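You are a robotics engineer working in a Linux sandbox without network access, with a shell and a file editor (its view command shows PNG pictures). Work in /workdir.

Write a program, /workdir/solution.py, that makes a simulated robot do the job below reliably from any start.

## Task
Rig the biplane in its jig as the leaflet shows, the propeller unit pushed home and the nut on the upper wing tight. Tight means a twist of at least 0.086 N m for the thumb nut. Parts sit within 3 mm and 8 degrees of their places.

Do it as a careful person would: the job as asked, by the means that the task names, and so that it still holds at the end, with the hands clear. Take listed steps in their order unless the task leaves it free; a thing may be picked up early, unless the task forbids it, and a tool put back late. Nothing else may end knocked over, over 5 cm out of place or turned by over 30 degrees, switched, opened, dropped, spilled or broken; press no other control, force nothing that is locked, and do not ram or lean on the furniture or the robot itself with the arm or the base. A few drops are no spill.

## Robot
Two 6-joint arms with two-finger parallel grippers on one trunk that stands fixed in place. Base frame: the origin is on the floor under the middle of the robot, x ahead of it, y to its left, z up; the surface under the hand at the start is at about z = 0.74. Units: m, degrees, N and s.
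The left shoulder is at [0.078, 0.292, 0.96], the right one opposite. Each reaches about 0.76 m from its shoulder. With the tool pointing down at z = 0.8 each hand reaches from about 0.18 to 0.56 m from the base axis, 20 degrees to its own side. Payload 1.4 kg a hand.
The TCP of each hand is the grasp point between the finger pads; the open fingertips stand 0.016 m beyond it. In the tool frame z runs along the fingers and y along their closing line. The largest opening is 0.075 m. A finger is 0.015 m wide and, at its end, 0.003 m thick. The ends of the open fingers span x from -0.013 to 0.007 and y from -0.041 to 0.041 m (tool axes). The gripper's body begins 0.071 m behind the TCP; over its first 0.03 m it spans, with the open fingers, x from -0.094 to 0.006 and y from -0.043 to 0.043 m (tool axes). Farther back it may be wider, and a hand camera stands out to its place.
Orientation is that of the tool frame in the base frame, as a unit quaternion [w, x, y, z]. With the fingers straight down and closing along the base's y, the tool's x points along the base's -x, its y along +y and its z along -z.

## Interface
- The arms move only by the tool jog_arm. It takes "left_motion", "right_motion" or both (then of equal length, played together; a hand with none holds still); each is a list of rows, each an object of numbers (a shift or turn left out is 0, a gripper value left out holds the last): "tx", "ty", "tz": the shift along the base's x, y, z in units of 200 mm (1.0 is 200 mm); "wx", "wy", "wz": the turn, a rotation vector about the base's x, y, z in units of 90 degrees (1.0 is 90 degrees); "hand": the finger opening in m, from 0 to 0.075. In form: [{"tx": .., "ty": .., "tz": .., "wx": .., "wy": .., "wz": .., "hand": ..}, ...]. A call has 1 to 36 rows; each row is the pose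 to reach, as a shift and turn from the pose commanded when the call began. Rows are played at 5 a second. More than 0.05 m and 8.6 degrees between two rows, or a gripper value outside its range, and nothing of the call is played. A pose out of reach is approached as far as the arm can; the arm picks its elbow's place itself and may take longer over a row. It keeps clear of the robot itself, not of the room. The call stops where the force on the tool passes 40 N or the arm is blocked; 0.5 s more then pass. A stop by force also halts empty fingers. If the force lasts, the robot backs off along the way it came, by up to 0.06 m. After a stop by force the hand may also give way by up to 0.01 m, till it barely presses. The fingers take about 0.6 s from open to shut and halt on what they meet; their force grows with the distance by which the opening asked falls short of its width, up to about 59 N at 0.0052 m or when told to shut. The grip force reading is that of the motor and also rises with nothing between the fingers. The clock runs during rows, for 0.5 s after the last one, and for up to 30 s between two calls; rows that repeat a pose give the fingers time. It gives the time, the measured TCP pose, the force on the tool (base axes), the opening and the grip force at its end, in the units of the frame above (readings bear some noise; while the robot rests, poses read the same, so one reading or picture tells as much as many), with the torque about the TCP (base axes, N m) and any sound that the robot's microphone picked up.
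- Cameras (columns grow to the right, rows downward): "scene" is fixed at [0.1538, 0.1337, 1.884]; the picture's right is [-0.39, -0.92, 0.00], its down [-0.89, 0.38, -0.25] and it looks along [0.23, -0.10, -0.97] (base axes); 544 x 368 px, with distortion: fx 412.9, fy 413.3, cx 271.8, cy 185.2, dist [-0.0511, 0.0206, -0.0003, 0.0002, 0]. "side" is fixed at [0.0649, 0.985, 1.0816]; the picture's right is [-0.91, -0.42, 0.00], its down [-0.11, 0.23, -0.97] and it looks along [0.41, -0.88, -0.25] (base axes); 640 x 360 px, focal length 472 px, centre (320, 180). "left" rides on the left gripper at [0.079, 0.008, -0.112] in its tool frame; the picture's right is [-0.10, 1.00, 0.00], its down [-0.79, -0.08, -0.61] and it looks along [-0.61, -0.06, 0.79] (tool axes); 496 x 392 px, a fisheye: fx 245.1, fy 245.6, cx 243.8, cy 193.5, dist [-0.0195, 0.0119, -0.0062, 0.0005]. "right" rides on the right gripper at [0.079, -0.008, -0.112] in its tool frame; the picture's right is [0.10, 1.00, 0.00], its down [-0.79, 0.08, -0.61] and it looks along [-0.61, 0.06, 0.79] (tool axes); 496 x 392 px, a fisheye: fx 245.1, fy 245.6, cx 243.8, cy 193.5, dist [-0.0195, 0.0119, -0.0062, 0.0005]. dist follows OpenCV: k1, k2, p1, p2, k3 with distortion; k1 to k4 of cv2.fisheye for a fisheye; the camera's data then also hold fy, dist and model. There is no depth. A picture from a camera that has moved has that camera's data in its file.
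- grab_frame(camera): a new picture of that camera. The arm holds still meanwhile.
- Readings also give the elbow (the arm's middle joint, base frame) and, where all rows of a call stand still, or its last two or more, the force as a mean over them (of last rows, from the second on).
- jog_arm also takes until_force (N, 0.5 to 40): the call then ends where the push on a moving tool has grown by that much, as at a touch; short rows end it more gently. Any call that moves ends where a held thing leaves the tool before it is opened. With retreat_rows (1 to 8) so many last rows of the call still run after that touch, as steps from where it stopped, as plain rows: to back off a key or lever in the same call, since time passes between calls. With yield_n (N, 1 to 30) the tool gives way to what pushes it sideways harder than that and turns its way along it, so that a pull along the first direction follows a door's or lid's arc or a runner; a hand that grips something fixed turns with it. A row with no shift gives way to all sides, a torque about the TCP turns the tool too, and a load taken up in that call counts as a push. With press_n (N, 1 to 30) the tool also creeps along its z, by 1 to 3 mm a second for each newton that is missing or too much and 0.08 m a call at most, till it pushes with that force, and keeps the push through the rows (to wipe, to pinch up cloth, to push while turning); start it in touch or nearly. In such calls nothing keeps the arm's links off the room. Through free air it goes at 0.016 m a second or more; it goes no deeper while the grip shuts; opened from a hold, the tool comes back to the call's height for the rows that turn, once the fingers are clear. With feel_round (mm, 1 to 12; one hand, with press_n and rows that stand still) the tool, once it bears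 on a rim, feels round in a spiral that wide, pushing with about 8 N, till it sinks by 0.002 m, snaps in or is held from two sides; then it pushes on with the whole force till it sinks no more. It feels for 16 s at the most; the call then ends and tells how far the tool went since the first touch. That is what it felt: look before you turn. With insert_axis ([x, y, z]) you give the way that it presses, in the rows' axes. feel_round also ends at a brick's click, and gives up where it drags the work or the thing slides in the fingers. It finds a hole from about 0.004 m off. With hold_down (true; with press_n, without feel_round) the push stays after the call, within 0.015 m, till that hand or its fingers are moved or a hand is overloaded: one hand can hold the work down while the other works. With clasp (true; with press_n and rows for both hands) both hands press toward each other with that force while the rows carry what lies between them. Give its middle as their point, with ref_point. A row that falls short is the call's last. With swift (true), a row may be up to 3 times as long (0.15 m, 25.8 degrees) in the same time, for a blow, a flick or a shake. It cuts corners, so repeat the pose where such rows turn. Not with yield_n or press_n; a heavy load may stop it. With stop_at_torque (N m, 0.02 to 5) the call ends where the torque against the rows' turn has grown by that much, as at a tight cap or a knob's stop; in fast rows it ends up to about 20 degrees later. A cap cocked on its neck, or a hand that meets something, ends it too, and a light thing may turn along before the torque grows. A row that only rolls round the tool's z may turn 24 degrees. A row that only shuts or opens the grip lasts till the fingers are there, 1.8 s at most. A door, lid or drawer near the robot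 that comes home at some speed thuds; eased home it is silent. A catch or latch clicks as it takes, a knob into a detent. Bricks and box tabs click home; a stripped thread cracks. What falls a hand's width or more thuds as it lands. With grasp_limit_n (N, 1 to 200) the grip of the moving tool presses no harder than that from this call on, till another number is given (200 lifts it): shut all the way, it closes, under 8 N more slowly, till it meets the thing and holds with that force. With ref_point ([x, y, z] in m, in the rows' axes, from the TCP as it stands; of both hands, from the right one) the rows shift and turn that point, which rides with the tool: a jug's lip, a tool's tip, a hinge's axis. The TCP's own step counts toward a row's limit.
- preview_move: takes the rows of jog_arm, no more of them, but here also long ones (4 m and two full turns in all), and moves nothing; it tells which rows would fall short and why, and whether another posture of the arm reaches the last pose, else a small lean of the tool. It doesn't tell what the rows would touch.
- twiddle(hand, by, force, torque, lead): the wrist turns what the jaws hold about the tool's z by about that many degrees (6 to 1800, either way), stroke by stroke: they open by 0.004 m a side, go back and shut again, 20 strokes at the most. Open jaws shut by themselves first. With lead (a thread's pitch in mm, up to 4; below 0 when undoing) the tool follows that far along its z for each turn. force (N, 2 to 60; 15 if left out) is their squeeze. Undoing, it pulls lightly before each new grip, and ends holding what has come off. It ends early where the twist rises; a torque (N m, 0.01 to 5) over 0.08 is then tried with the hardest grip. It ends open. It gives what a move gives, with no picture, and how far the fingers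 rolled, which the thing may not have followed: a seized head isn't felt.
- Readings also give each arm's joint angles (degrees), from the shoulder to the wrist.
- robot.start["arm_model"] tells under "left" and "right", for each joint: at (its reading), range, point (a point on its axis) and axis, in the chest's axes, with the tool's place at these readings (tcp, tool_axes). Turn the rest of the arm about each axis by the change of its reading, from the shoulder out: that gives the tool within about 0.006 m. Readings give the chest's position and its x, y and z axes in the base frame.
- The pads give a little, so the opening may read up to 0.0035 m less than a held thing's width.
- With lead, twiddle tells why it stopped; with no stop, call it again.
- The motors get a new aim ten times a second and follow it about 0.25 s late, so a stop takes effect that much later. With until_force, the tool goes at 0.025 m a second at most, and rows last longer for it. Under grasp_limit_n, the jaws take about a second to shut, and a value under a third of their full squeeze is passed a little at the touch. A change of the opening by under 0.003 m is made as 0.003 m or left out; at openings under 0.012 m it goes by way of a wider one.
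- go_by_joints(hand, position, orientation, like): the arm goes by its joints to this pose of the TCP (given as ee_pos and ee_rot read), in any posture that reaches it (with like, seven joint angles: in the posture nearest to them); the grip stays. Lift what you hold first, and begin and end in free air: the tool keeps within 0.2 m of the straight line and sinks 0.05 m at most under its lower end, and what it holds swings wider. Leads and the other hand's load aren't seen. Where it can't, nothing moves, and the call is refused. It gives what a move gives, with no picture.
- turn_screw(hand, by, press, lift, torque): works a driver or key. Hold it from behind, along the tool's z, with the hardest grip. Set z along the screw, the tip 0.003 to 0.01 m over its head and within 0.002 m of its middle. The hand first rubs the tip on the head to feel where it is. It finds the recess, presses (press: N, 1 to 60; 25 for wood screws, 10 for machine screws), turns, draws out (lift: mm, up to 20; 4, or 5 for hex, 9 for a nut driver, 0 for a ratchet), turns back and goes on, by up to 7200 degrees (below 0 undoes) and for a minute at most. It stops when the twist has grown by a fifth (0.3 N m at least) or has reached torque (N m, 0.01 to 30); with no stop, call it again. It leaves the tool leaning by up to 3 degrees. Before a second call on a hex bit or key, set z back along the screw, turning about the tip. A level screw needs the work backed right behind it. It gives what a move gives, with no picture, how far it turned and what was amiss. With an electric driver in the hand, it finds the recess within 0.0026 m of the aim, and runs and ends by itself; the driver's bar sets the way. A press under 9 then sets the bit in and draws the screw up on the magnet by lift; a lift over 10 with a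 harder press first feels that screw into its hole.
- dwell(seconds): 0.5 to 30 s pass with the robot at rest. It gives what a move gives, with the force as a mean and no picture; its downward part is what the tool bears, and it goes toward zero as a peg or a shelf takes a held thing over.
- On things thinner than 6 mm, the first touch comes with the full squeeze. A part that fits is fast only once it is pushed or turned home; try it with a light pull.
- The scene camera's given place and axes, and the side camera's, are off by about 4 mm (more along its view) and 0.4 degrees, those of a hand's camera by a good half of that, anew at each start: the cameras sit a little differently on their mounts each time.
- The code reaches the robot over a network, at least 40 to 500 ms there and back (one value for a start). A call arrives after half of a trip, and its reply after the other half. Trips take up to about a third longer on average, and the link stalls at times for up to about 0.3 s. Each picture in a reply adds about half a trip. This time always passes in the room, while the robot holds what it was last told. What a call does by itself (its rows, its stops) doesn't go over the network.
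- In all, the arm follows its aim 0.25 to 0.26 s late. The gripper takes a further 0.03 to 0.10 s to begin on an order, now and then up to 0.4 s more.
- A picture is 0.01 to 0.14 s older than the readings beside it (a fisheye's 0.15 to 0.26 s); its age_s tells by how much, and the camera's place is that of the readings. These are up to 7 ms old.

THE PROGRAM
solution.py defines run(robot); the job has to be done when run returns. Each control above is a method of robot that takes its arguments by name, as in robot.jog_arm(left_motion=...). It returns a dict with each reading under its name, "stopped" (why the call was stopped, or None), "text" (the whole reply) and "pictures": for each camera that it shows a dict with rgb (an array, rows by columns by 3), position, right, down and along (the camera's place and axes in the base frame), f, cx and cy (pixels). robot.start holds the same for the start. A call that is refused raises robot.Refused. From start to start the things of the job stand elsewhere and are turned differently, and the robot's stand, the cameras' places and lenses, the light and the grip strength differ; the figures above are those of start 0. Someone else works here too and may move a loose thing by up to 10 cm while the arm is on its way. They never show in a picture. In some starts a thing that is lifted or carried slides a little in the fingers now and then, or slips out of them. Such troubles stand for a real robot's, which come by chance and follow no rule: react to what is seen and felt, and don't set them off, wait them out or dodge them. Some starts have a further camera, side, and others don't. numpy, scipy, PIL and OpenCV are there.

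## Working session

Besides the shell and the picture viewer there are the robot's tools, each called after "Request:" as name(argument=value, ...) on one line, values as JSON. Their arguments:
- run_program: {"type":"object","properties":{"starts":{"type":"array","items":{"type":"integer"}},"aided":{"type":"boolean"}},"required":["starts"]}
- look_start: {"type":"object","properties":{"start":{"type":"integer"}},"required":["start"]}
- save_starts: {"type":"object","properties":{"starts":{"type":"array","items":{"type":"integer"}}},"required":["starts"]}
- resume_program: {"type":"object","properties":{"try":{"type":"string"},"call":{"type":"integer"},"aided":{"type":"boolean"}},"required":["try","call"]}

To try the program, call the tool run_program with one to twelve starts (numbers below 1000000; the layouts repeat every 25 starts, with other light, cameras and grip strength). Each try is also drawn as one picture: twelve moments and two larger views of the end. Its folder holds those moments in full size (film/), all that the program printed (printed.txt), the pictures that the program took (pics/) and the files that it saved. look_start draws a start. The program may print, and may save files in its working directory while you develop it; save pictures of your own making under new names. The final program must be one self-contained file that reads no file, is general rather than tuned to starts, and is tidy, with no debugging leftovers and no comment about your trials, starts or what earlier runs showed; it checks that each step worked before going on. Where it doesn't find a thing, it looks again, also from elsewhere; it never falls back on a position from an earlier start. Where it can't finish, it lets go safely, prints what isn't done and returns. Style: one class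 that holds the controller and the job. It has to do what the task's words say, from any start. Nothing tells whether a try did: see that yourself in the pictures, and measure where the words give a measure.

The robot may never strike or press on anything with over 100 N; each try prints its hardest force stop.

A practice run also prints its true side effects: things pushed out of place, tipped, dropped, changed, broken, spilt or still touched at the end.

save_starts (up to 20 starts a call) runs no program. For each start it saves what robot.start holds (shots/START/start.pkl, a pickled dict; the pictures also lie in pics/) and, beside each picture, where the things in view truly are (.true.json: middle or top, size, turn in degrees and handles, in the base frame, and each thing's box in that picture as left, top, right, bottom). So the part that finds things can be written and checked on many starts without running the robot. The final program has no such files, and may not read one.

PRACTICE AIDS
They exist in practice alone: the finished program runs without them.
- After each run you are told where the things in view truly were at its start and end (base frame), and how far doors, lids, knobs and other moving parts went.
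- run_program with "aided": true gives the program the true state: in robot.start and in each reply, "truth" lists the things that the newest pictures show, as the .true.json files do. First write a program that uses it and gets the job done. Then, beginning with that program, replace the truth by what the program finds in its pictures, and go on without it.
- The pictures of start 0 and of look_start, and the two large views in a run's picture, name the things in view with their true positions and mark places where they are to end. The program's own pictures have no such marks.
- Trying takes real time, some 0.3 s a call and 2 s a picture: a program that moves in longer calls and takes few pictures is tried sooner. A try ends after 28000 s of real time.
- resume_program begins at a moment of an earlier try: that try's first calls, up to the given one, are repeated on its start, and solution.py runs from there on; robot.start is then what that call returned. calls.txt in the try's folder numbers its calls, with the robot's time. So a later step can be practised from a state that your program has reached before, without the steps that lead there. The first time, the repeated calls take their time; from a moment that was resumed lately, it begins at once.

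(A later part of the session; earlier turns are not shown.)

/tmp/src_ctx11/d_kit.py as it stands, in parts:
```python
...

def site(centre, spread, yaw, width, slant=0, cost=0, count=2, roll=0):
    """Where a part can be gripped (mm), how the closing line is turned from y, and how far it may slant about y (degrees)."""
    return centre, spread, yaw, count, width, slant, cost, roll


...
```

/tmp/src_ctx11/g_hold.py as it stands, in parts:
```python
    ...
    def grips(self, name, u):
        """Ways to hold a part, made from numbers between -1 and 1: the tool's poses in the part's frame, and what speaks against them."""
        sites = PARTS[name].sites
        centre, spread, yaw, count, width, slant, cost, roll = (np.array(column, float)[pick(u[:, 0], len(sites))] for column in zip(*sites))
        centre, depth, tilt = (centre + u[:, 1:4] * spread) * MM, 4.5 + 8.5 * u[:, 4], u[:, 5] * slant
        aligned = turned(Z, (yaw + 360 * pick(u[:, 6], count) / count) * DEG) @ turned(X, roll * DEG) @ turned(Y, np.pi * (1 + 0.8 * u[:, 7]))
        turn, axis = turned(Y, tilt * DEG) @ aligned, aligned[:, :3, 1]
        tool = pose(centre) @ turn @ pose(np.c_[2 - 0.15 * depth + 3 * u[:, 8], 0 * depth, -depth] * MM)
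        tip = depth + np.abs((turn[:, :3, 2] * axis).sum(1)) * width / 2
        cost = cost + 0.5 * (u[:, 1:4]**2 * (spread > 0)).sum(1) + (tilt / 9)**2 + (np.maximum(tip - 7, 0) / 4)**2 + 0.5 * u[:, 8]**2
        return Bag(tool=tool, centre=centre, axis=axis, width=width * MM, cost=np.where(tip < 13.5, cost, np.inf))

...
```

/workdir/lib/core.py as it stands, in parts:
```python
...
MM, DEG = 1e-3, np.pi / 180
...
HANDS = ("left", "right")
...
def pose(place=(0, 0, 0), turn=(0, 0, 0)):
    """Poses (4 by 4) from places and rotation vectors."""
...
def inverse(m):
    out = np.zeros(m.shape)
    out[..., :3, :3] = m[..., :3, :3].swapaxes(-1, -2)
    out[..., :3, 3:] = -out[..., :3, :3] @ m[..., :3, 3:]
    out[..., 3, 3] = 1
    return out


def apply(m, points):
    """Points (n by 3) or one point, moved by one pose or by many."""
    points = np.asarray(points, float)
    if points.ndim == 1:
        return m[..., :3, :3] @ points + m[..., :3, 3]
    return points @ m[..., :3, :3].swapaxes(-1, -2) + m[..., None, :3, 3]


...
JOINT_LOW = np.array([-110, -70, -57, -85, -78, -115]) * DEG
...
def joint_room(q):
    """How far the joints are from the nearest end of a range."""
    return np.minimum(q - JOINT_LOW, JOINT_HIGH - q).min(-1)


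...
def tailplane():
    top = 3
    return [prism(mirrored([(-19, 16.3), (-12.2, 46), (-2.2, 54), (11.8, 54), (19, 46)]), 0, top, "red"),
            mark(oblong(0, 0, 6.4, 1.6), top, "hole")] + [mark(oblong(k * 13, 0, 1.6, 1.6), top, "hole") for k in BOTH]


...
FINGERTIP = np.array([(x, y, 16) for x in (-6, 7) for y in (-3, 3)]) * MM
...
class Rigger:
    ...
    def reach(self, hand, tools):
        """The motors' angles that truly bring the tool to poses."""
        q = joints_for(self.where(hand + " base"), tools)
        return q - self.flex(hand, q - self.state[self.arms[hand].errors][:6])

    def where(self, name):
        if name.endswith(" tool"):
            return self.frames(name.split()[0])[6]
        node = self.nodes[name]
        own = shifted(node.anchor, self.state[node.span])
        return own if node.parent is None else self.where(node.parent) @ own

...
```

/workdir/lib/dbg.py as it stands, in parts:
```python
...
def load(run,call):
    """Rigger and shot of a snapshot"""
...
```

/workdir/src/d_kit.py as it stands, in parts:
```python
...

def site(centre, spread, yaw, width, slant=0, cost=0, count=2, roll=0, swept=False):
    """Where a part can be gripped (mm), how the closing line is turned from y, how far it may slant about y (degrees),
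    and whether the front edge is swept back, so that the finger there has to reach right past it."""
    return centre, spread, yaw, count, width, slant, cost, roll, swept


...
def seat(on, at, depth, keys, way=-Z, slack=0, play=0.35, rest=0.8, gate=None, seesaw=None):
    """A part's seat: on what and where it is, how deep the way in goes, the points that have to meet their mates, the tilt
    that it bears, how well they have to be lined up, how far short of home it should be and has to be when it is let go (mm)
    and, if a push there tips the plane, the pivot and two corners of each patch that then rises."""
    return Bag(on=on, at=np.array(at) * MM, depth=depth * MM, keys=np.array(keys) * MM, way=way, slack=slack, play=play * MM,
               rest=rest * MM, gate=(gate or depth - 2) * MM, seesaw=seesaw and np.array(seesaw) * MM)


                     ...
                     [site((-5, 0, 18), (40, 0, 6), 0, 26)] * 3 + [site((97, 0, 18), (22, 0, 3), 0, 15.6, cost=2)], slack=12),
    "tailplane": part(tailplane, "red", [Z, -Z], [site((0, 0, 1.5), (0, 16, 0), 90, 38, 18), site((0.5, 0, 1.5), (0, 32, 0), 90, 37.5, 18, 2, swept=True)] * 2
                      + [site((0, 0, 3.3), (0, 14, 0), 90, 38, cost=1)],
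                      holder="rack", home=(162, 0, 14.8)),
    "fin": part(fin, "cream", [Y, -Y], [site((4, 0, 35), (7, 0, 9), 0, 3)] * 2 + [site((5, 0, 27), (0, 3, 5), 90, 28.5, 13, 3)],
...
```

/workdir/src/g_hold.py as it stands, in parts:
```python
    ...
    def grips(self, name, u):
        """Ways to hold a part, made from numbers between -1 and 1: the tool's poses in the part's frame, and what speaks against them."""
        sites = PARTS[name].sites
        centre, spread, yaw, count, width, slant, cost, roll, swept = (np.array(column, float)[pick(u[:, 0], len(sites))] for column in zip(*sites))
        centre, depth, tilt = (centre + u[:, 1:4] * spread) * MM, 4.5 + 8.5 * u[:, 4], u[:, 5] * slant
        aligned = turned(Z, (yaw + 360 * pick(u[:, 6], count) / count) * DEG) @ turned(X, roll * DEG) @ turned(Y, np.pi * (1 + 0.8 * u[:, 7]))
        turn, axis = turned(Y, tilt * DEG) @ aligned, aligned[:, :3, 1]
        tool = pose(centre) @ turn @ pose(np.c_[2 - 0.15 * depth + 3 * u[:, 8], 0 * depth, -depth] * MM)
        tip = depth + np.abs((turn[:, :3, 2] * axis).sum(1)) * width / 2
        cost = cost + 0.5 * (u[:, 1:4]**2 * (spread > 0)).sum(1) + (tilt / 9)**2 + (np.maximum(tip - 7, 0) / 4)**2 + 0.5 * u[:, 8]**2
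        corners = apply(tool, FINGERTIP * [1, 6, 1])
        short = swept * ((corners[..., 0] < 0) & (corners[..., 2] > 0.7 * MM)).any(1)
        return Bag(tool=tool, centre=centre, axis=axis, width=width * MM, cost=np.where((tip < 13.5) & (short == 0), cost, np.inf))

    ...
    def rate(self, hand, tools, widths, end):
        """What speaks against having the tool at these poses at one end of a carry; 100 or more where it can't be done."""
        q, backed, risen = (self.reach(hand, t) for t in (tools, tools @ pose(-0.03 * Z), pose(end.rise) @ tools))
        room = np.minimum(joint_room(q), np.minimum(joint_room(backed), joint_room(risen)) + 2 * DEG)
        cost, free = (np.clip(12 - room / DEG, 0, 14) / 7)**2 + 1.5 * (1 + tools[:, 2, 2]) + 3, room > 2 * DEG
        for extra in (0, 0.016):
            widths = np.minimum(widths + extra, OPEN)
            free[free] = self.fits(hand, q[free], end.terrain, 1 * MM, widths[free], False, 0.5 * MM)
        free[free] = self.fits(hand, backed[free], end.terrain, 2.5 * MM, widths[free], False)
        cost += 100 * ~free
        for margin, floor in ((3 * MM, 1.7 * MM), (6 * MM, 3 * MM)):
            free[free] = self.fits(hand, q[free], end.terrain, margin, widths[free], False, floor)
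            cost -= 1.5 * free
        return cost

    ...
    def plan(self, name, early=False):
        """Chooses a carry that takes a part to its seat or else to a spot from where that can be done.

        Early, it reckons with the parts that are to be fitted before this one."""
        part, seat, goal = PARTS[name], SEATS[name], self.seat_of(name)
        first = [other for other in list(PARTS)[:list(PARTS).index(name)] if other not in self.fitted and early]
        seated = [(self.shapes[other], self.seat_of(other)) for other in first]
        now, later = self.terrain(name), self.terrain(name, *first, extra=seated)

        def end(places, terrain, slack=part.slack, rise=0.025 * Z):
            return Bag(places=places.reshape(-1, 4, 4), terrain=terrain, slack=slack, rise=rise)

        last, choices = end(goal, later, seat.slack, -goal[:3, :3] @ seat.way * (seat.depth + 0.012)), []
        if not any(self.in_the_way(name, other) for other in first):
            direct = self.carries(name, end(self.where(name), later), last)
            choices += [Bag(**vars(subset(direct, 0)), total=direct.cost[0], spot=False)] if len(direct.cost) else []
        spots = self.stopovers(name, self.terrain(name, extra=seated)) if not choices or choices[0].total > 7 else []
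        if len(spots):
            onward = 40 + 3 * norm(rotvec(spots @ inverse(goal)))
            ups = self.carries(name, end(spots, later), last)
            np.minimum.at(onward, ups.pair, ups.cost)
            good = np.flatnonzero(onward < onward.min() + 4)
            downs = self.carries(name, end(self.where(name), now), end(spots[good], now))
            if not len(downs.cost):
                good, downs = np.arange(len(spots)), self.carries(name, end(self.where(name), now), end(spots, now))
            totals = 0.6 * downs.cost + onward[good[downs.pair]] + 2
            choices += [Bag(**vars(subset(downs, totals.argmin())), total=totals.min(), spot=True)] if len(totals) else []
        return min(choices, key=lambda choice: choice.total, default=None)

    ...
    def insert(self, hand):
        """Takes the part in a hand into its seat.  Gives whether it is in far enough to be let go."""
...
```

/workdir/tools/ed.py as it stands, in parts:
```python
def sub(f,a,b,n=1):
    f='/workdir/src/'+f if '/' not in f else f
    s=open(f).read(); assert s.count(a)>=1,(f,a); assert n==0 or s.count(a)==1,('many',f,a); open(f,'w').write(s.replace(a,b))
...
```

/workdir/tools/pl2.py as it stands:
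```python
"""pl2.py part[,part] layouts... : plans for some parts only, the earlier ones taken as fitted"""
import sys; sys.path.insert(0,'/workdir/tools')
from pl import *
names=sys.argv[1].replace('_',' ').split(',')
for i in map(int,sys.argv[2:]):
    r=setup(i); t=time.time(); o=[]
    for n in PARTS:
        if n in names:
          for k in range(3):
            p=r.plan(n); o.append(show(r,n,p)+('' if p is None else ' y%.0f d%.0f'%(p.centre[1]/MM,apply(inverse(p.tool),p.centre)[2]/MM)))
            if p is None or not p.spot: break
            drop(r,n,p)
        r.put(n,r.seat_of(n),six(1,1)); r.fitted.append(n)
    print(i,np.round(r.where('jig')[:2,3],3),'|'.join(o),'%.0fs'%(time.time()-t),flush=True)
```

```bash
cd /workdir; cat tools/pl.py; sed -n 118,188p src/a_geometry.py; python3 - <<'E'
import pickle
s=pickle.load(open('/workdir/shots/0/start.pkl','rb'))
print(s['arm_model']['left']['range'])
for i in range(25):
    s=pickle.load(open(f'/workdir/shots/{i}/start.pkl','rb')); print(i,s['chest position'],end='; ')
E
```

```text
import sys; sys.path.insert(0,'/workdir/lib')
from dbg import *
from truths import truth
def setup(i):
    r=Rigger(Still(i)); shot=r.find_bench(); tr=truth(i); f=tr['tail fin']['centre']; J=np.array([f[0]-.077,f[1]+.401,.74])
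    ok=r.search(shot,'fuselage'); F=r.where('fuselage'); L=inverse(r.where('jig'))@r.where('leaflet'); L[0,3]=min(L[0,3],.26)
    r.lay_out(pose(J)); r.put('leaflet',pose(J)@L,six(1,1))
    for n,k in(('fuselage','fuselage'),('propeller','propeller unit'),('pylon','wing pylon'),('nut','thumb nut')):
        t=tr[k]; m=turned(Z,(t['yaw']+90)*DEG)
        if n=='fuselage' and ok: m=F
        elif t['tilt']>60: m=m@turned(X,90*DEG)
        m[:3,3]=t['centre']-m[:3,:3]@r.shapes[n].middle
        if n=='fuselage' and ok: m[:3,3]=F[:3,3]; m[:2,3]+=(t['centre']-apply(F,r.shapes[n].middle))[:2]
        r.put(n,m,six(1,1))
    return r
def drop(r,n,p):
    m=p.end.copy()
    if PARTS[n].slack:
        m=m@inverse(p.twin); mid=apply(m,r.shapes[n].middle); ups=[unit(np.array(u,float)) for u in PARTS[n].ups if u is PARTS[n].ups[0] or np.dot(u,PARTS[n].ups[0])<.5]; ups+=[np.cross(Z,X)*np.cos(a)+X*np.sin(a) for a in np.arange(0,6.28,.05 if n=='nut' else 1.5708)]*(n in('nut','pylon')); m=upright(m[:3,:3]@max(ups,key=lambda u:m[2,:3]@u))@m; m[:3,3]+=mid-apply(m,r.shapes[n].middle)
        P=apply(m,r.shapes[n].skin); m[2,3]+=(height_at(r.terrain(n),P)-P[:,2]).max()
    r.put(n,m,six(1,1))
def show(r,n,p):
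    if p is None: return '%s NONE'%n[:3]
    t=p.end@p.tool
    return '%s %s%s %.0f L%.0f'%(n[:3],'lr'[p.hand],'>SPOT'*p.spot,p.total,np.degrees(np.arccos(-t[2,2])))
if __name__=='__main__':
  for i in map(int,sys.argv[1:]):
    r=setup(i); t=time.time(); o=[]
    for n in('fuselage','propeller','pylon','nut'):
      for k in range(4):
        p=r.plan(n,True)
        if p is None or p.spot: o.append('early '+show(r,n,p))
        if p and p.spot: drop(r,n,p)
        else: break
    for n in PARTS:
        for k in range(3):
            p=r.plan(n); o.append(show(r,n,p))
            if p is None or not p.spot: break
            drop(r,n,p)
        r.put(n,r.seat_of(n),six(1,1)); r.fitted.append(n)
    print(i,'|'.join(o),'%.0fs'%(time.time()-t),flush=True)
# -------------------------------------------------------------------- arms

UPPER_ARM, FOREARM, WRIST, TOOL = 0.264, (0.245, 0.06), 0.074, (0.1664, 0.044)
JOINT_PLACES = [(0, 0, 0), (0.02, 0, 0), (0, 0, UPPER_ARM), (FOREARM[0], 0, FOREARM[1]), (WRIST, 0, 0), (0, 0, 0)]
JOINT_AXES = np.array([Z, Y, Y, Y, Z, X])
JOINT_SIGNS = {"left": np.array([-1, 1, 1, 1, 1, -1]), "right": np.array([1, 1, 1, 1, -1, 1])}
JOINT_LOW = np.array([-110, -70, -57, -85, -78, -115]) * DEG
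JOINT_HIGH = np.array([110, 110, 78, 85, 78, 115]) * DEG
FLANGE = pose((TOOL[0], 0, -TOOL[1]), 90 * DEG * Y)
STIFFNESS = np.array([80, 80, 80, 10, 10, 10.0])
# The middle and the half width of the band in which a command doesn't move a joint, and how they grow with each N m of load.
FRICTION = np.array([[0, 0, 0, 0, 0, 0], [0.6, 0.62, 0.7, 1.4, 1.25, 0.9]]) * DEG
FRICTION_RANGE = FRICTION + np.array([[[-1.2], [-0.5]], [[1.2], [0.8]]]) * DEG
LOAD_FRICTION = np.array([[0, -0.028, -0.03, 0, 0, 0], [0, 0.108, 0.07, 0, 0, 0]]) * DEG
PULSE = np.array([0.95, 2.6, 1.5, 1.5, 1.55, 1.15]) * DEG
PULSE_GAIN = np.array([0.38, 0.7, 0.45, 0.42, 0.45, 0.42])
SCATTER = np.array([0.06, 0.2, 0.22, 0.12, 0.07, 0.07]) * DEG


def links(base, q):
    """The frames of the six links and of the tool."""
    out = [base]
    for j in range(6):
        out.append(out[-1] @ pose(JOINT_PLACES[j], q[..., j, None] * JOINT_AXES[j]))
    return np.stack(out[1:] + [out[-1] @ FLANGE], -3)


def screws(frames):
    """How the tool moves about the origin with each joint (6 by 6)."""
    axes = (frames[..., :6, :3, :3] @ JOINT_AXES[:, :, None])[..., 0]
    return np.concatenate([np.cross(frames[..., :6, :3, 3], axes), axes], -1).swapaxes(-1, -2)


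def weight_torques(frames):
    """What the arm's own weight asks of each joint."""
    masses = [(0, 0, 0, 0), (1.3, 0, 0, 0.13), (1.0, 0.12, 0, 0.03), (0.45, 0.04, 0, 0.02), (0.4, 0.02, 0, 0.02), (0.8, 0.075, 0, -0.005)]
    twists, total, out = screws(frames), 0, []
    for j in reversed(range(6)):
        force = -9.81 * masses[j][0] * Z
        moment = np.cross(apply(frames[..., j, :, :], masses[j][1:]), force)
        total = total + np.concatenate([force + 0 * moment, moment], -1)
        out.append((twists[..., j] * total).sum(-1))
    return np.stack(out[::-1], -1)


def joints_for(base, tool):
    """The joint angles of tool poses; out of reach the elbow's is beyond its range."""
    m = inverse(base) @ tool
    wrist = m[..., :3, 3] - TOOL[0] * m[..., :3, 2] - TOOL[1] * m[..., :3, 0]
    q1 = np.arctan2(wrist[..., 1], wrist[..., 0])
    m = turned(Z, -q1) @ m
    along, across = m[..., :3, 2], m[..., :3, 1]
    q5 = np.arcsin(np.clip(along[..., 1], -1, 1))
    pitch = np.arctan2(-along[..., 2], along[..., 0])
    sin, cos = np.sin(pitch), np.cos(pitch)
    level = across[..., 1] * np.cos(q5) - (across[..., 0] * cos - across[..., 2] * sin) * np.sin(q5)
    q6 = np.arctan2(across[..., 0] * sin + across[..., 2] * cos, level)
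    r = np.hypot(wrist[..., 0], wrist[..., 1]) - JOINT_PLACES[1][0] - WRIST * cos
    z = wrist[..., 2] + WRIST * sin
    forearm = np.hypot(*FOREARM)
    bend = np.arccos(np.clip((r * r + z * z - UPPER_ARM**2 - forearm**2) / (2 * UPPER_ARM * forearm), -1, 1))
    q2 = np.arctan2(r, z) - np.arctan2(forearm * np.sin(bend), UPPER_ARM + forearm * np.cos(bend))
    q3 = bend - np.arctan2(*FOREARM)
    return np.stack([q1, q2, q3, pitch - q2 - q3, q5, q6], -1)


def joint_room(q):
    """How far the joints are from the nearest end of a range."""
    return np.minimum(q - JOINT_LOW, JOINT_HIGH - q).min(-1)


[[-148.0, 173.0], [-88.0, 118.0], [0.0, 0.0], [2.0, 175.0], [-88.0, 88.0], [2.0, 178.0], [-118.0, 118.0]]
0 [-0.0, 0.0001, 0.9599]; 1 [0.0, -0.0001, 0.9601]; 2 [-0.0, -0.0002, 0.9599]; 3 [0.0002, -0.0, 0.9599]; 4 [0.0001, 0.0001, 0.9601]; 5 [-0.0001, 0.0002, 0.9598]; 6 [0.0, 0.0, 0.96]; 7 [-0.0001, -0.0, 0.96]; 8 [0.0, 0.0001, 0.9601]; 9 [-0.0, -0.0, 0.96]; 10 [-0.0001, -0.0, 0.9599]; 11 [-0.0, -0.0001, 0.96]; 12 [0.0001, -0.0001, 0.96]; 13 [0.0001, -0.0001, 0.9598]; 14 [-0.0002, 0.0001, 0.96]; 15 [0.0001, 0.0, 0.96]; 16 [0.0003, -0.0001, 0.9599]; 17 [-0.0001, 0.0003, 0.9601]; 18 [-0.0001, -0.0002, 0.9599]; 19 [-0.0001, -0.0, 0.96]; 20 [-0.0001, 0.0001, 0.9599]; 21 [-0.0, 0.0001, 0.96]; 22 [-0.0003, -0.0001, 0.9598]; 23 [-0.0001, -0.0001, 0.9601]; 24 [-0.0, -0.0, 0.96]; 
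```

```bash
cd /workdir; export OMP_NUM_THREADS=1 OPENBLAS_NUM_THREADS=1; cp -r src /tmp/src_ctx12; python3 - <<'E'
import sys; sys.path.insert(0,'tools')
from ed import *
sub('src/d_kit.py','''[site((0, 0, 1.5), (0, 16, 0), 90, 38, 18), site((0.5, 0, 1.5), (0, 32, 0), 90, 37.5, 18, 2, swept=True)] * 2
                      + [site((0, 0, 3.3), (0, 14, 0), 90, 38, cost=1)],
''','''[site((0, 0, 1.5), (0, 16, 0), 90, 38, 20)] * 3 + [site((0, 0, 3.3), (0, 14, 0), 90, 38, cost=1)],
''')
sub('src/d_kit.py','''roll=0, swept=False):
    """Where a part can be gripped (mm), how the closing line is turned from y, how far it may slant about y (degrees),
    and whether the front edge is swept back, so that the finger there has to reach right past it."""
    return centre, spread, yaw, count, width, slant, cost, roll, swept''','''roll=0):
    """Where a part can be gripped (mm), how the closing line is turned from y and how far it may slant about y (degrees)."""
    return centre, spread, yaw, count, width, slant, cost, roll''')
sub('src/g_hold.py','cost, roll, swept = (','cost, roll = (')
sub('src/g_hold.py','''        corners = apply(tool, FINGERTIP * [1, 6, 1])
        short = swept * ((corners[..., 0] < 0) & (corners[..., 2] > 0.7 * MM)).any(1)
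''','')
sub('src/g_hold.py','np.where((tip < 13.5) & (short == 0), cost, np.inf)','np.where(tip < 13.5, cost, np.inf)')
sub('src/g_hold.py','''        room = np.minimum(joint_room(q), np.minimum(joint_room(backed), joint_room(risen)) + 2 * DEG)
        cost, free = (np.clip(12 - room / DEG, 0, 14) / 7)**2 + 1.5 * (1 + tools[:, 2, 2]) + 3, room > 2 * DEG
''','''        room = np.min([np.minimum(joint_room(p), (p[:, 2] - JOINT_LOW[2]) / 2) for p in (q, risen)], 0)
        cost, free = end.care * (np.clip(9 - room / DEG, 0, 9) / 3)**2 + 1.5 * (1 + tools[:, 2, 2]) + 3, np.minimum(room, joint_room(backed)) > 0
''')
sub('src/g_hold.py','''rise=0.025 * Z):
            return Bag(places=places.reshape(-1, 4, 4), terrain=terrain, slack=slack, rise=rise)''','''rise=0.025 * Z, care=0.4):
            return Bag(places=places.reshape(-1, 4, 4), terrain=terrain, slack=slack, rise=rise, care=care)''')
sub('src/g_hold.py','(seat.depth + 0.012)), []','(seat.depth + 0.012), 1), []')
sub('tools/pl2.py',"' y%.0f d%.0f'%(p.centre[1]/MM,apply(inverse(p.tool),p.centre)[2]/MM)","' y%.0f d%.0f s%.0f j3 %.0f>%.0f'%(p.centre[1]/MM,apply(inverse(p.tool),p.centre)[2]/MM,np.degrees(np.arcsin(abs(p.tool[2,1]))),*[r.reach(HANDS[p.hand],pose(.016*Z)@m@p.tool)[2]/DEG+57 for m in(p.start,p.end)])")
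E
python3 build.py >/dev/null; (python3 tools/pl2.py tailplane 0 1 2 3 4 5 6 7 8 9 10 11 12 > /tmp/a.txt 2>&1 & python3 tools/pl2.py tailplane 13 14 15 16 17 18 19 20 21 22 23 24 > /tmp/b.txt 2>&1; wait); cat /tmp/a.txt /tmp/b.txt | cut -c1-200
```

```text
0 [0.47 0.12] tai l>SPOT 9 L18 y10 d10 s0 j3 16>87|tai l>SPOT 9 L7 y-1 d8 s3 j3 84>85|tai l 8 L35 y14 d13 s0 j3 51>10 17s
1 [0.41 0.01] tai l 6 L33 y15 d13 s0 j3 39>17 3s
2 [ 0.47 -0.09] tai l>SPOT 10 L13 y0 d9 s1 j3 22>90|tai r 7 L52 y-16 d11 s2 j3 44>16 8s
3 [0.47 0.12] tai l>SPOT 11 L2 y3 d7 s0 j3 18>87|tai l 8 L31 y15 d13 s1 j3 58>12 12s
4 [ 0.41 -0.09] tai l 7 L54 y-14 d9 s0 j3 47>15 3s
5 [0.41 0.12] tai l 6 L2 y4 d13 s0 j3 31>18 3s
6 [0.47 0.01] tai l>SPOT 14 L4 y6 d8 s0 j3 21>89|tai l 10 L36 y14 d13 s0 j3 73>11 11s
7 [ 0.41 -0.09] tai l 6 L51 y16 d12 s1 j3 42>19 2s
8 [0.47 0.01] tai l>SPOT 11 L8 y3 d10 s1 j3 25>91|tai l>SPOT 10 L8 y-6 d11 s1 j3 88>90|tai r 7 L57 y-16 d13 s1 j3 13>13 14s
9 [ 0.47 -0.04] tai l>SPOT 10 L0 y4 d9 s0 j3 20>88|tai r 6 L56 y-16 d13 s1 j3 32>16 8s
10 [0.41 0.07] tai l 6 L26 y14 d13 s0 j3 35>17 3s
11 [0.41 0.01] tai l 6 L33 y14 d11 s0 j3 39>17 2s
12 [ 0.47 -0.04] tai l 13 L53 y15 d13 s4 j3 14>8 5s
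13 [0.47 0.01] tai l>SPOT 11 L7 y-7 d7 s0 j3 22>89|tai r 8 L56 y-15 d12 s5 j3 14>16 11s
14 [ 0.47 -0.04] tai l>SPOT 9 L2 y-5 d6 s0 j3 23>90|tai r 6 L57 y-16 d13 s0 j3 27>14 9s
15 [0.47 0.07] tai l>SPOT 11 L3 y8 d7 s0 j3 21>88|tai l 8 L38 y14 d13 s0 j3 61>12 11s
16 [ 0.52 -0.04] tai l>SPOT 45 L6 y-0 d11 s6 j3 6>79|tai l>SPOT 42 L1 y-0 d9 s1 j3 70>75|tai l>SPOT 42 L3 y-3 d7 s2 j3 79>78 15s
17 [0.47 0.01] tai l>SPOT 13 L3 y9 d8 s0 j3 20>89|tai l 11 L37 y13 d12 s0 j3 77>8 10s
18 [0.41 0.12] tai l 6 L7 y13 d13 s0 j3 24>25 3s
19 [0.41 0.07] tai l 6 L14 y14 d13 s0 j3 30>23 3s
20 [ 0.47 -0.09] tai l>SPOT 11 L8 y-7 d8 s1 j3 22>92|tai r 6 L57 y-16 d13 s1 j3 44>15 7s
21 [ 0.47 -0.09] tai l>SPOT 9 L3 y-7 d10 s0 j3 23>90|tai r 6 L57 y-16 d13 s0 j3 50>15 8s
22 [ 0.47 -0.04] tai l>SPOT 10 L3 y2 d10 s1 j3 16>86|tai r 6 L55 y-16 d13 s2 j3 31>17 9s
23 [ 0.47 -0.09] tai l>SPOT 10 L14 y-2 d9 s0 j3 15>86|tai r 6 L55 y-16 d13 s0 j3 49>15 7s
24 [0.47 0.12] tai l>SPOT 12 L3 y4 d8 s0 j3 20>88|tai l 8 L36 y16 d13 s2 j3 55>11 10s
```

```bash
cd /workdir
sed -n 1,117p src/a_geometry.py; grep -n "def touches" -A14 src/*.py; grep -n "def height_map" -A40 src/*.py | cut -d- -f3- | head -50; cat tools/ed.py
```

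```text
"""Rigs the wooden biplane in its jig.

Every thing on the bench has a small model made of convex solids.  One Kalman
filter holds the poses of all things and the errors of both arms and is fed
with the models' edges as found in the pictures.  Grips, views and paths are
planned on a height map, and the soft joints are nudged until a part stands
over its seat.  Lengths are in m and angles in rad, but the models are in mm.
"""
import contextlib
import itertools
from types import SimpleNamespace as Bag

import cv2
import numpy as np
from scipy.spatial import ConvexHull, cKDTree
from scipy.spatial.transform import Rotation

MM, DEG = 1e-3, np.pi / 180
X, Y, Z = np.eye(3)
HANDS = ("left", "right")
OTHER = {"left": "right", "right": "left"}


# ---------------------------------------------------------------- geometry

def norm(v):
    return np.linalg.norm(v, axis=-1)


def unit(v):
    return v / (norm(v)[..., None] + 1e-12)


def skew(v):
    """The matrices of the cross product with v."""
    v = np.asarray(v, float)
    m = np.zeros(v.shape + (3,))
    m[..., 2, 1], m[..., 0, 2], m[..., 1, 0] = v[..., 0], v[..., 1], v[..., 2]
    return m - m.swapaxes(-1, -2)


def pose(place=(0, 0, 0), turn=(0, 0, 0)):
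    """Poses (4 by 4) from places and rotation vectors."""
    place, turn = np.broadcast_arrays(np.asarray(place, float), np.asarray(turn, float))
    angle = np.sqrt((turn * turn).sum(-1))[..., None, None] + 1e-12
    k = skew(turn) / angle
    m = np.zeros(place.shape[:-1] + (4, 4))
    m[..., :3, :3] = np.eye(3) + np.sin(angle) * k + (1 - np.cos(angle)) * (k @ k)
    m[..., :3, 3], m[..., 3, 3] = place, 1
    return m


def turned(axis, angle):
    return pose(turn=np.multiply.outer(angle, axis))


def from_axes(x, y, z, place):
    m = pose(place + 0 * x)
    m[..., :3, :3] = np.stack([x, y, z], -1)
    return m


def upright(up):
    """The shortest turn that points a direction upward."""
    axis = np.cross(unit(np.array(up, float)), Z)
    return turned(unit(axis) if norm(axis) > 1e-6 else X, np.arctan2(norm(axis), unit(np.array(up, float))[2]))


def inverse(m):
    out = np.zeros(m.shape)
    out[..., :3, :3] = m[..., :3, :3].swapaxes(-1, -2)
    out[..., :3, 3:] = -out[..., :3, :3] @ m[..., :3, 3:]
    out[..., 3, 3] = 1
    return out


def apply(m, points):
    """Points (n by 3) or one point, moved by one pose or by many."""
    points = np.asarray(points, float)
    if points.ndim == 1:
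        return m[..., :3, :3] @ points + m[..., :3, 3]
    return points @ m[..., :3, :3].swapaxes(-1, -2) + m[..., None, :3, 3]


def rotvec(m):
    return Rotation.from_matrix(m[..., :3, :3]).as_rotvec()


def shifted(m, step):
    """The pose m, shifted and turned about its own origin by six numbers."""
    out = pose(turn=step[..., 3:]) @ m
    out[..., :3, 3] = m[..., :3, 3] + step[..., :3]
    return out


def difference(to, start):
    """The six numbers that take one pose to another."""
    return np.r_[to[:3, 3] - start[:3, 3], rotvec(to @ inverse(start))]


def lever(point):
    """Takes a shift and turn about the origin to the same about a point."""
    m = np.eye(6)
    m[:3, 3:] = -skew(point)
    return m


def pick(u, count):
    """Whole numbers under a count from numbers between -1 and 1."""
    return np.minimum((u + 1) / 2 * count, count - 1).astype(int)


def six(shift, turn):
    """Six numbers from shifts in mm and turns in degrees."""
    return np.r_[np.broadcast_to(shift, 3) * MM, np.broadcast_to(turn, 3) * DEG]


src/b_models.py:263:def touches(shape, points, margin):
src/b_models.py-264-    """Which points lie within a margin of a model."""
src/b_models.py-265-    flat, found = points.reshape(-1, 3), np.zeros(points.size // 3, bool)
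src/b_models.py-266-    near = np.flatnonzero(((flat > shape.corners.min(0) - margin) & (flat < shape.corners.max(0) + margin)).all(1))
src/b_models.py-267-    for solid in shape.solids:
src/b_models.py-268-        if not solid.flat:
src/b_models.py-269-            found[near] |= (flat[near] @ shape.normals[solid.faces].T < shape.offsets[solid.faces] + margin).all(1)
src/b_models.py-270-    return found.reshape(points.shape[:-1])
src/c_vision.py:207:def height_map(bodies):
    """The highest point over each square millimetre of the room."""
    heights = np.zeros(MAP_CELLS, np.float32)
    for shape, place in bodies:
        normals = shape.normals @ place[:3, :3].T
        offsets = shape.offsets + normals @ place[:3, 3]
        for solid in shape.solids:
            if solid.flat:
                continue
            points = apply(place, solid.points)
            cells = (points[:, :2] - MAP_ORIGIN) / MM
            low, high = np.clip([np.floor(cells.min(0)), np.ceil(cells.max(0)) + 1], 0, MAP_CELLS).astype(int)
            if (high <= low).any():
                continue
            x, y = (np.float32(MAP_ORIGIN[k] + MM * np.arange(low[k], high[k])) for k in (0, 1))
            top = np.full(high - low, points[:, 2].max(), np.float32)
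            for normal, offset in zip(normals[solid.faces], offsets[solid.faces]):
                if 0.15 < normal[2] < 0.99999:
                    top = np.minimum(top, (offset - normal[0] * x[:, None] - normal[1] * y) / normal[2])
            inside = np.zeros(high - low, np.uint8)
            cv2.fillConvexPoly(inside, cv2.convexHull(np.rint(16 * (cells - low)[:, ::-1]).astype(np.int32)), 1, shift=4)
            patch = heights[low[0]:high[0], low[1]:high[1]]
            patch[:] = np.maximum(patch, top * inside)
    return {0: (heights, 1)}


def height_at(terrain, points, radius=0.0):
    """The highest point within about a radius of each of the points."""
    radius = int(round(1.25**np.round(np.log(radius / MM) / np.log(1.25)))) if radius >= 0.5 * MM else 0
    if radius not in terrain:
        heights, cell = terrain[0]
        while cell * 6 <= radius and cell < 16:
            heights, cell = np.maximum(heights[::2], heights[1::2]), cell * 2
            heights = np.maximum(heights[:, ::2], heights[:, 1::2])
        size = 2 * int(round(radius / cell)) + 1
        terrain[radius] = cv2.dilate(heights, cv2.getStructuringElement(cv2.MORPH_ELLIPSE, (size, size))), cell
    heights, cell = terrain[radius]
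    i, j = (np.clip(((points[..., k] - MAP_ORIGIN[k]) / MM + 0.5).astype(int) // cell, 0, heights.shape[k] - 1) for k in (0, 1))
    return heights[i, j]


def sub(f,a,b,n=1):
    f='/workdir/src/'+f if '/' not in f else f
    s=open(f).read(); assert s.count(a)>=1,(f,a); assert n==0 or s.count(a)==1,('many',f,a); open(f,'w').write(s.replace(a,b))
def cut(f,a,b,new):
    """replace from the start of a up to (not including) b"""
    f='/workdir/src/'+f if '/' not in f else f
    s=open(f).read(); i=s.index(a); j=len(s) if b is None else s.index(b,i+1); open(f,'w').write(s[:i]+new+s[j:])
```

```bash
cd /workdir; export OMP_NUM_THREADS=1 OPENBLAS_NUM_THREADS=1; grep -n "def subset" -A4 src/*.py; grep -n "def fin" -A10 src/b_models.py | head -14; grep -n "def tray" -A12 src/b_models.py; grep -n "def jig" -A14 src/b_models.py;  grep -n "def lower_wing" -B10 -A14 src/b_models.py; grep -n "def room" -A10 src/b_models.py; cat src/g_nut.py
```

```text
src/c_vision.py:86:def subset(bag, keep):
src/c_vision.py-87-    return Bag(**{key: value[keep] for key, value in vars(bag).items()})
src/c_vision.py-88-
src/c_vision.py-89-
src/c_vision.py-90-def tone(colour):
151:def fin():
152-    foot, root, half = 12, 15, 1.5
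153-    return [prism([(-13.5, root), (-5.1, 40.6), (4, 50.7), (16.1, 49.9), (21.3, 36), (18.5, root)], -half, half, "cream", None, 1),
154-            box(-6.6, 6.6, -half, half, 0, foot, "cream"), box(-9, 9, -half, half, foot, root, "cream")] + [
155-        mark(oblong(10.9, 32.4, 3.2, 15.5), k * half, "red", 1) for k in BOTH]
156-
157-
158-def propeller():
159-    front, half, bevel, hub, thick, pitch = -20, 10.8, 1.1, -26.5, 0.9, 0.4
160-    cowling = [(front / 2 + i * (-front / 2 - a), j * (half - b), k * (half - c))
161-               for a, b, c in bevel * (1 - np.eye(3)) for i, j, k in itertools.product(BOTH, repeat=3)]
--
179:def finger(k, *corners):
180-    """A piece of a finger from corners (x, inner y, outer y, z)."""
82:def tray():
83-    plate = 5
84-    return [box(-154.8, 44.7, -67.7, 67.7, 0, plate, "grey"), box(-15, 15, -56, 56, plate, 15.5, "grey"),
85-            box(-133.8, -115.8, -8.8, 8.8, plate, 19.6, "grey"), box(-113.8, -104, -4.8, 4.8, plate, 24.7, "grey")]
86-
87-
88-def leaflet():
89-    return [prism([(x + k, z) for x, z in ((-68, 0), (15, 290)) for k in (0, 3)], -211, 211, "paper", None, 1)]
90-
91-
92-def wing(paint):
93-    return prism(mirrored([(-26, 128), (-20, 137), (-6, 140), (14, 138), (26, 130)]), 0, 4, paint)
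94-
55:def jig():
56-    plate, top, post, thick, wide, notch, ears = 8.6, 44.8, 80, 3, 16, 58.4, 63.5
57-    solids = [box(-68, 135.7, -110, 110, 0, plate, "mdf"),
58-              box(post - thick, post + thick, -wide, wide, plate, notch, "mdf", "burnt", 0)]
59-    for k in BOTH:
60-        solids += [box(-24, 24, k * 50, k * 60, plate, top, "mdf", "burnt", 1),
61-                   rod(-12, k * 55, 1.8, top, 52.6, "steel"),
62-                   prism([(k * 5.9, notch), (k * wide, notch), (k * wide, ears), (k * 10.3, ears)], post - thick, post + thick, "mdf", "burnt", 0)]
63-        solids += [mark(ring(0, 26.8, 9.1, 14), k * y, "burnt", 1) for y in (50, 60)]
64-        solids += [mark(ring(x, k * 100, 3.6, 8), plate, "steel") for x in (-58, 126)]
65-    return solids
66-
67-
68-def rack():
69-    x0, x1, plate = -32.8, 201.3, 4.9
86-
87-
88-def leaflet():
89-    return [prism([(x + k, z) for x, z in ((-68, 0), (15, 290)) for k in (0, 3)], -211, 211, "paper", None, 1)]
90-
91-
92-def wing(paint):
93-    return prism(mirrored([(-26, 128), (-20, 137), (-6, 140), (14, 138), (26, 130)]), 0, 4, paint)
94-
95-
96:def lower_wing():
97-    top, middle, span, long, inner, socket, slot, wide = 4, -2, 96, 11.5, 8.2, 11, 2, 5
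98-    solids = [wing("red")]
99-    for k in BOTH:
100-        solids += [box(-22, 22, k * 14.7, k * 17.1, top, 8.8, "burnt"), mark(oblong(-12, k * 55, 2.2, 2.2), top, "hole")]
101-        for j in BOTH:
102-            solids += [box(middle - long, middle + long, k * span + j * slot, k * span + j * wide, top, socket, "burnt"),
103-                       box(middle + j * inner, middle + j * long, k * span - slot, k * span + slot, top, socket, "birch", "burnt")]
104-    return solids
105-
106-
107-def upper_wing():
108-    top = 4
109-    solids = [wing("cream")]
110-    for k in BOTH:
45:def room():
46-    """The robot's stand, mast and shoulders, with the berth that its controller gives them, and a floor for the hands."""
47-    return [box(-100, 168, -480, 480, 0, 930, "grey"), box(-100, 65, -65, 65, 0, 1900, "grey"), box(-100, 1020, -920, 920, 0, 600, "grey")] + [
48-        rod(60, k * 300, 72, 0, 1060, "grey") for k in BOTH]
49-
50-
51-def bench():
52-    return [box(-150, 332, -469, 488.6, -25, 0, "green")]
53-
54-
55-def jig():

    # ---- the nut

    def stroke(self, hand, tool, posture):
        """Postures that turn the tool clockwise round the stud, to both sides of a pose, by the turret and the wrist alone;
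        the other joints stay as in a given posture.  Gives them and how far they make the tool tilt or rise."""
        seat, used = self.seat_of("nut"), [0, 3, 4, 5]
        about = lever(apply(seat, NUT_GRIP))
        goals, weights = seat @ turned(Z, np.linspace(0.5, -0.5, 9) * STROKE) @ tool, np.diag([1, 1, 0.1, 0.005, 0.005, 0.03]) @ about
        path = self.reach(hand, goals)
        path[:, 3] += (path[:, 1:3] - posture[1:3]).sum(1)
        path[:, 1:3] = posture[1:3]
        for _ in range(4):
            frames = self.frames(hand, path)
            misses = np.array([lever(-place[:3, 3]) @ difference(goal, place) for goal, place in zip(goals, frames[:, 6])])
            path[:, used] += (np.linalg.pinv((weights @ screws(frames))[..., used]) @ (misses @ weights.T)[..., None])[..., 0]
        return path, norm(misses @ about.T * [1, 1, 1, 0.03, 0.03, 0.03]).max()

    def stance(self):
        """Chooses a hand and its pose, relative to the nut's seat, at the middle of the turning strokes."""
        seat, terrain, choices = self.seat_of("nut"), self.terrain("nut"), []
        for hand, lean, side in itertools.product(HANDS, np.arange(10, 50, 4) * DEG, np.arange(-30, 31, 15) * DEG):
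            x, y, _ = -apply(inverse(seat), self.arms[hand].base[:3, 3])
            beyond = (NUT_GRIP[2] + THREAD - 2.5 * MM - 8 * MM * np.sin(lean)) / np.cos(lean)
            tool = pose(NUT_GRIP) @ turned(Z, np.arctan2(y, x) + side) @ turned(Y, np.pi - lean) @ pose((1 * MM, 0, beyond - 16 * MM))
            q = self.reach(hand, seat @ turned(Z, np.array([-0.35, 0, 0.35]) * STROKE) @ tool)
            if joint_room(q).min() > 2 * DEG:
                path, wobble = self.stroke(hand, tool, q.mean(0))
                if joint_room(path).min() > 4 * DEG and self.fits(hand, path, terrain, 4 * MM, NUT_OPENING, False, 0.5 * MM).all():
                    choices.append((wobble + 0.1 * MM * max(12 - joint_room(q).min() / DEG, 0), hand, tool, q.mean(0)))
        if not choices:
            raise RuntimeError("the nut is out of reach")
        return min(choices, key=lambda choice: choice[0])[1:]

    def turn_nut(self, hand, tool, squeeze, steps):
        """Gives the nut a stroke or its first steps.  The fingers slip before the thread is harmed.  Gives the twist met."""
        arm = self.arms[hand]
        self.loosen("nut", six(0.3, 0.5))
        self.look(hand)
        seat = self.seat_of("nut")
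        for _ in range(6):
            path = self.stroke(hand, tool, arm.q)[0][:steps + 1]
            goal = self.frames(hand, path[0])[6]
            goal[2, 3] = (seat @ tool)[2, 3]
            if self.correct(hand, goal, np.diag([1, 1, 0.55, 0, 0, 0]) @ lever(apply(seat, NUT_GRIP)), 1.3 * MM, (0, 2, 3, 4)):
                break
        self.send(hand, [arm.command] * 6, 0, grasp_limit_n=squeeze)
        held = arm.width > 0.016 and self.glide(hand, path[1:], learn=False) and arm.width > 0.016
        twist = (STIFFNESS * (path[-1] - arm.q)) @ (path[-1] - path[-2]) / (STROKE / 8)
        log("stroke %d twist %.3f" % (squeeze, twist), "width %.1f" % (arm.width / MM), "nut", self.gaps("nut")[0] / MM, "tip", apply(inverse(seat) @ self.where(hand + " tool"), FINGERTIP.mean(0)) / MM)
        self.send(hand, [arm.q + arm.bias] * 2, NUT_OPENING)
        if not held:
            self.lift(hand)
            raise RuntimeError("the fingers lost the nut")
        self.glide(hand, path[-2::-1])
        return twist

    def tighten(self):
        """Runs the nut down its stud till it resists, and then gives it a short, firm stroke."""
        hand, tool, posture = self.stance()
        log("stance", hand, posture / DEG)
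        if not self.clear(hand) or not self.travel(hand, self.reach(hand, pose(0.03 * Z) @ self.frames(hand, self.stroke(hand, tool, posture)[0][0])[6]), NUT_OPENING):
            raise RuntimeError("there is no way to the nut")
        self.look(hand)
        self.settle(hand, self.frames(hand, self.stroke(hand, tool, posture)[0][0])[6], 1.2 * MM)
        self.checkpoint("stance")
        snug = False
        for count in range(45):
            twist = self.turn_nut(hand, tool, 24 + count // 10, 3) if snug else self.turn_nut(hand, tool, 16 + count // 10, 8)
            self.tight = snug and twist > 0.13 and self.height("nut") < 1.8 * MM - THREAD
            if self.tight:
                break
            snug = twist > 0.085
        self.lift(hand)
        if not self.tight:
            raise RuntimeError("the nut isn't tight")
```

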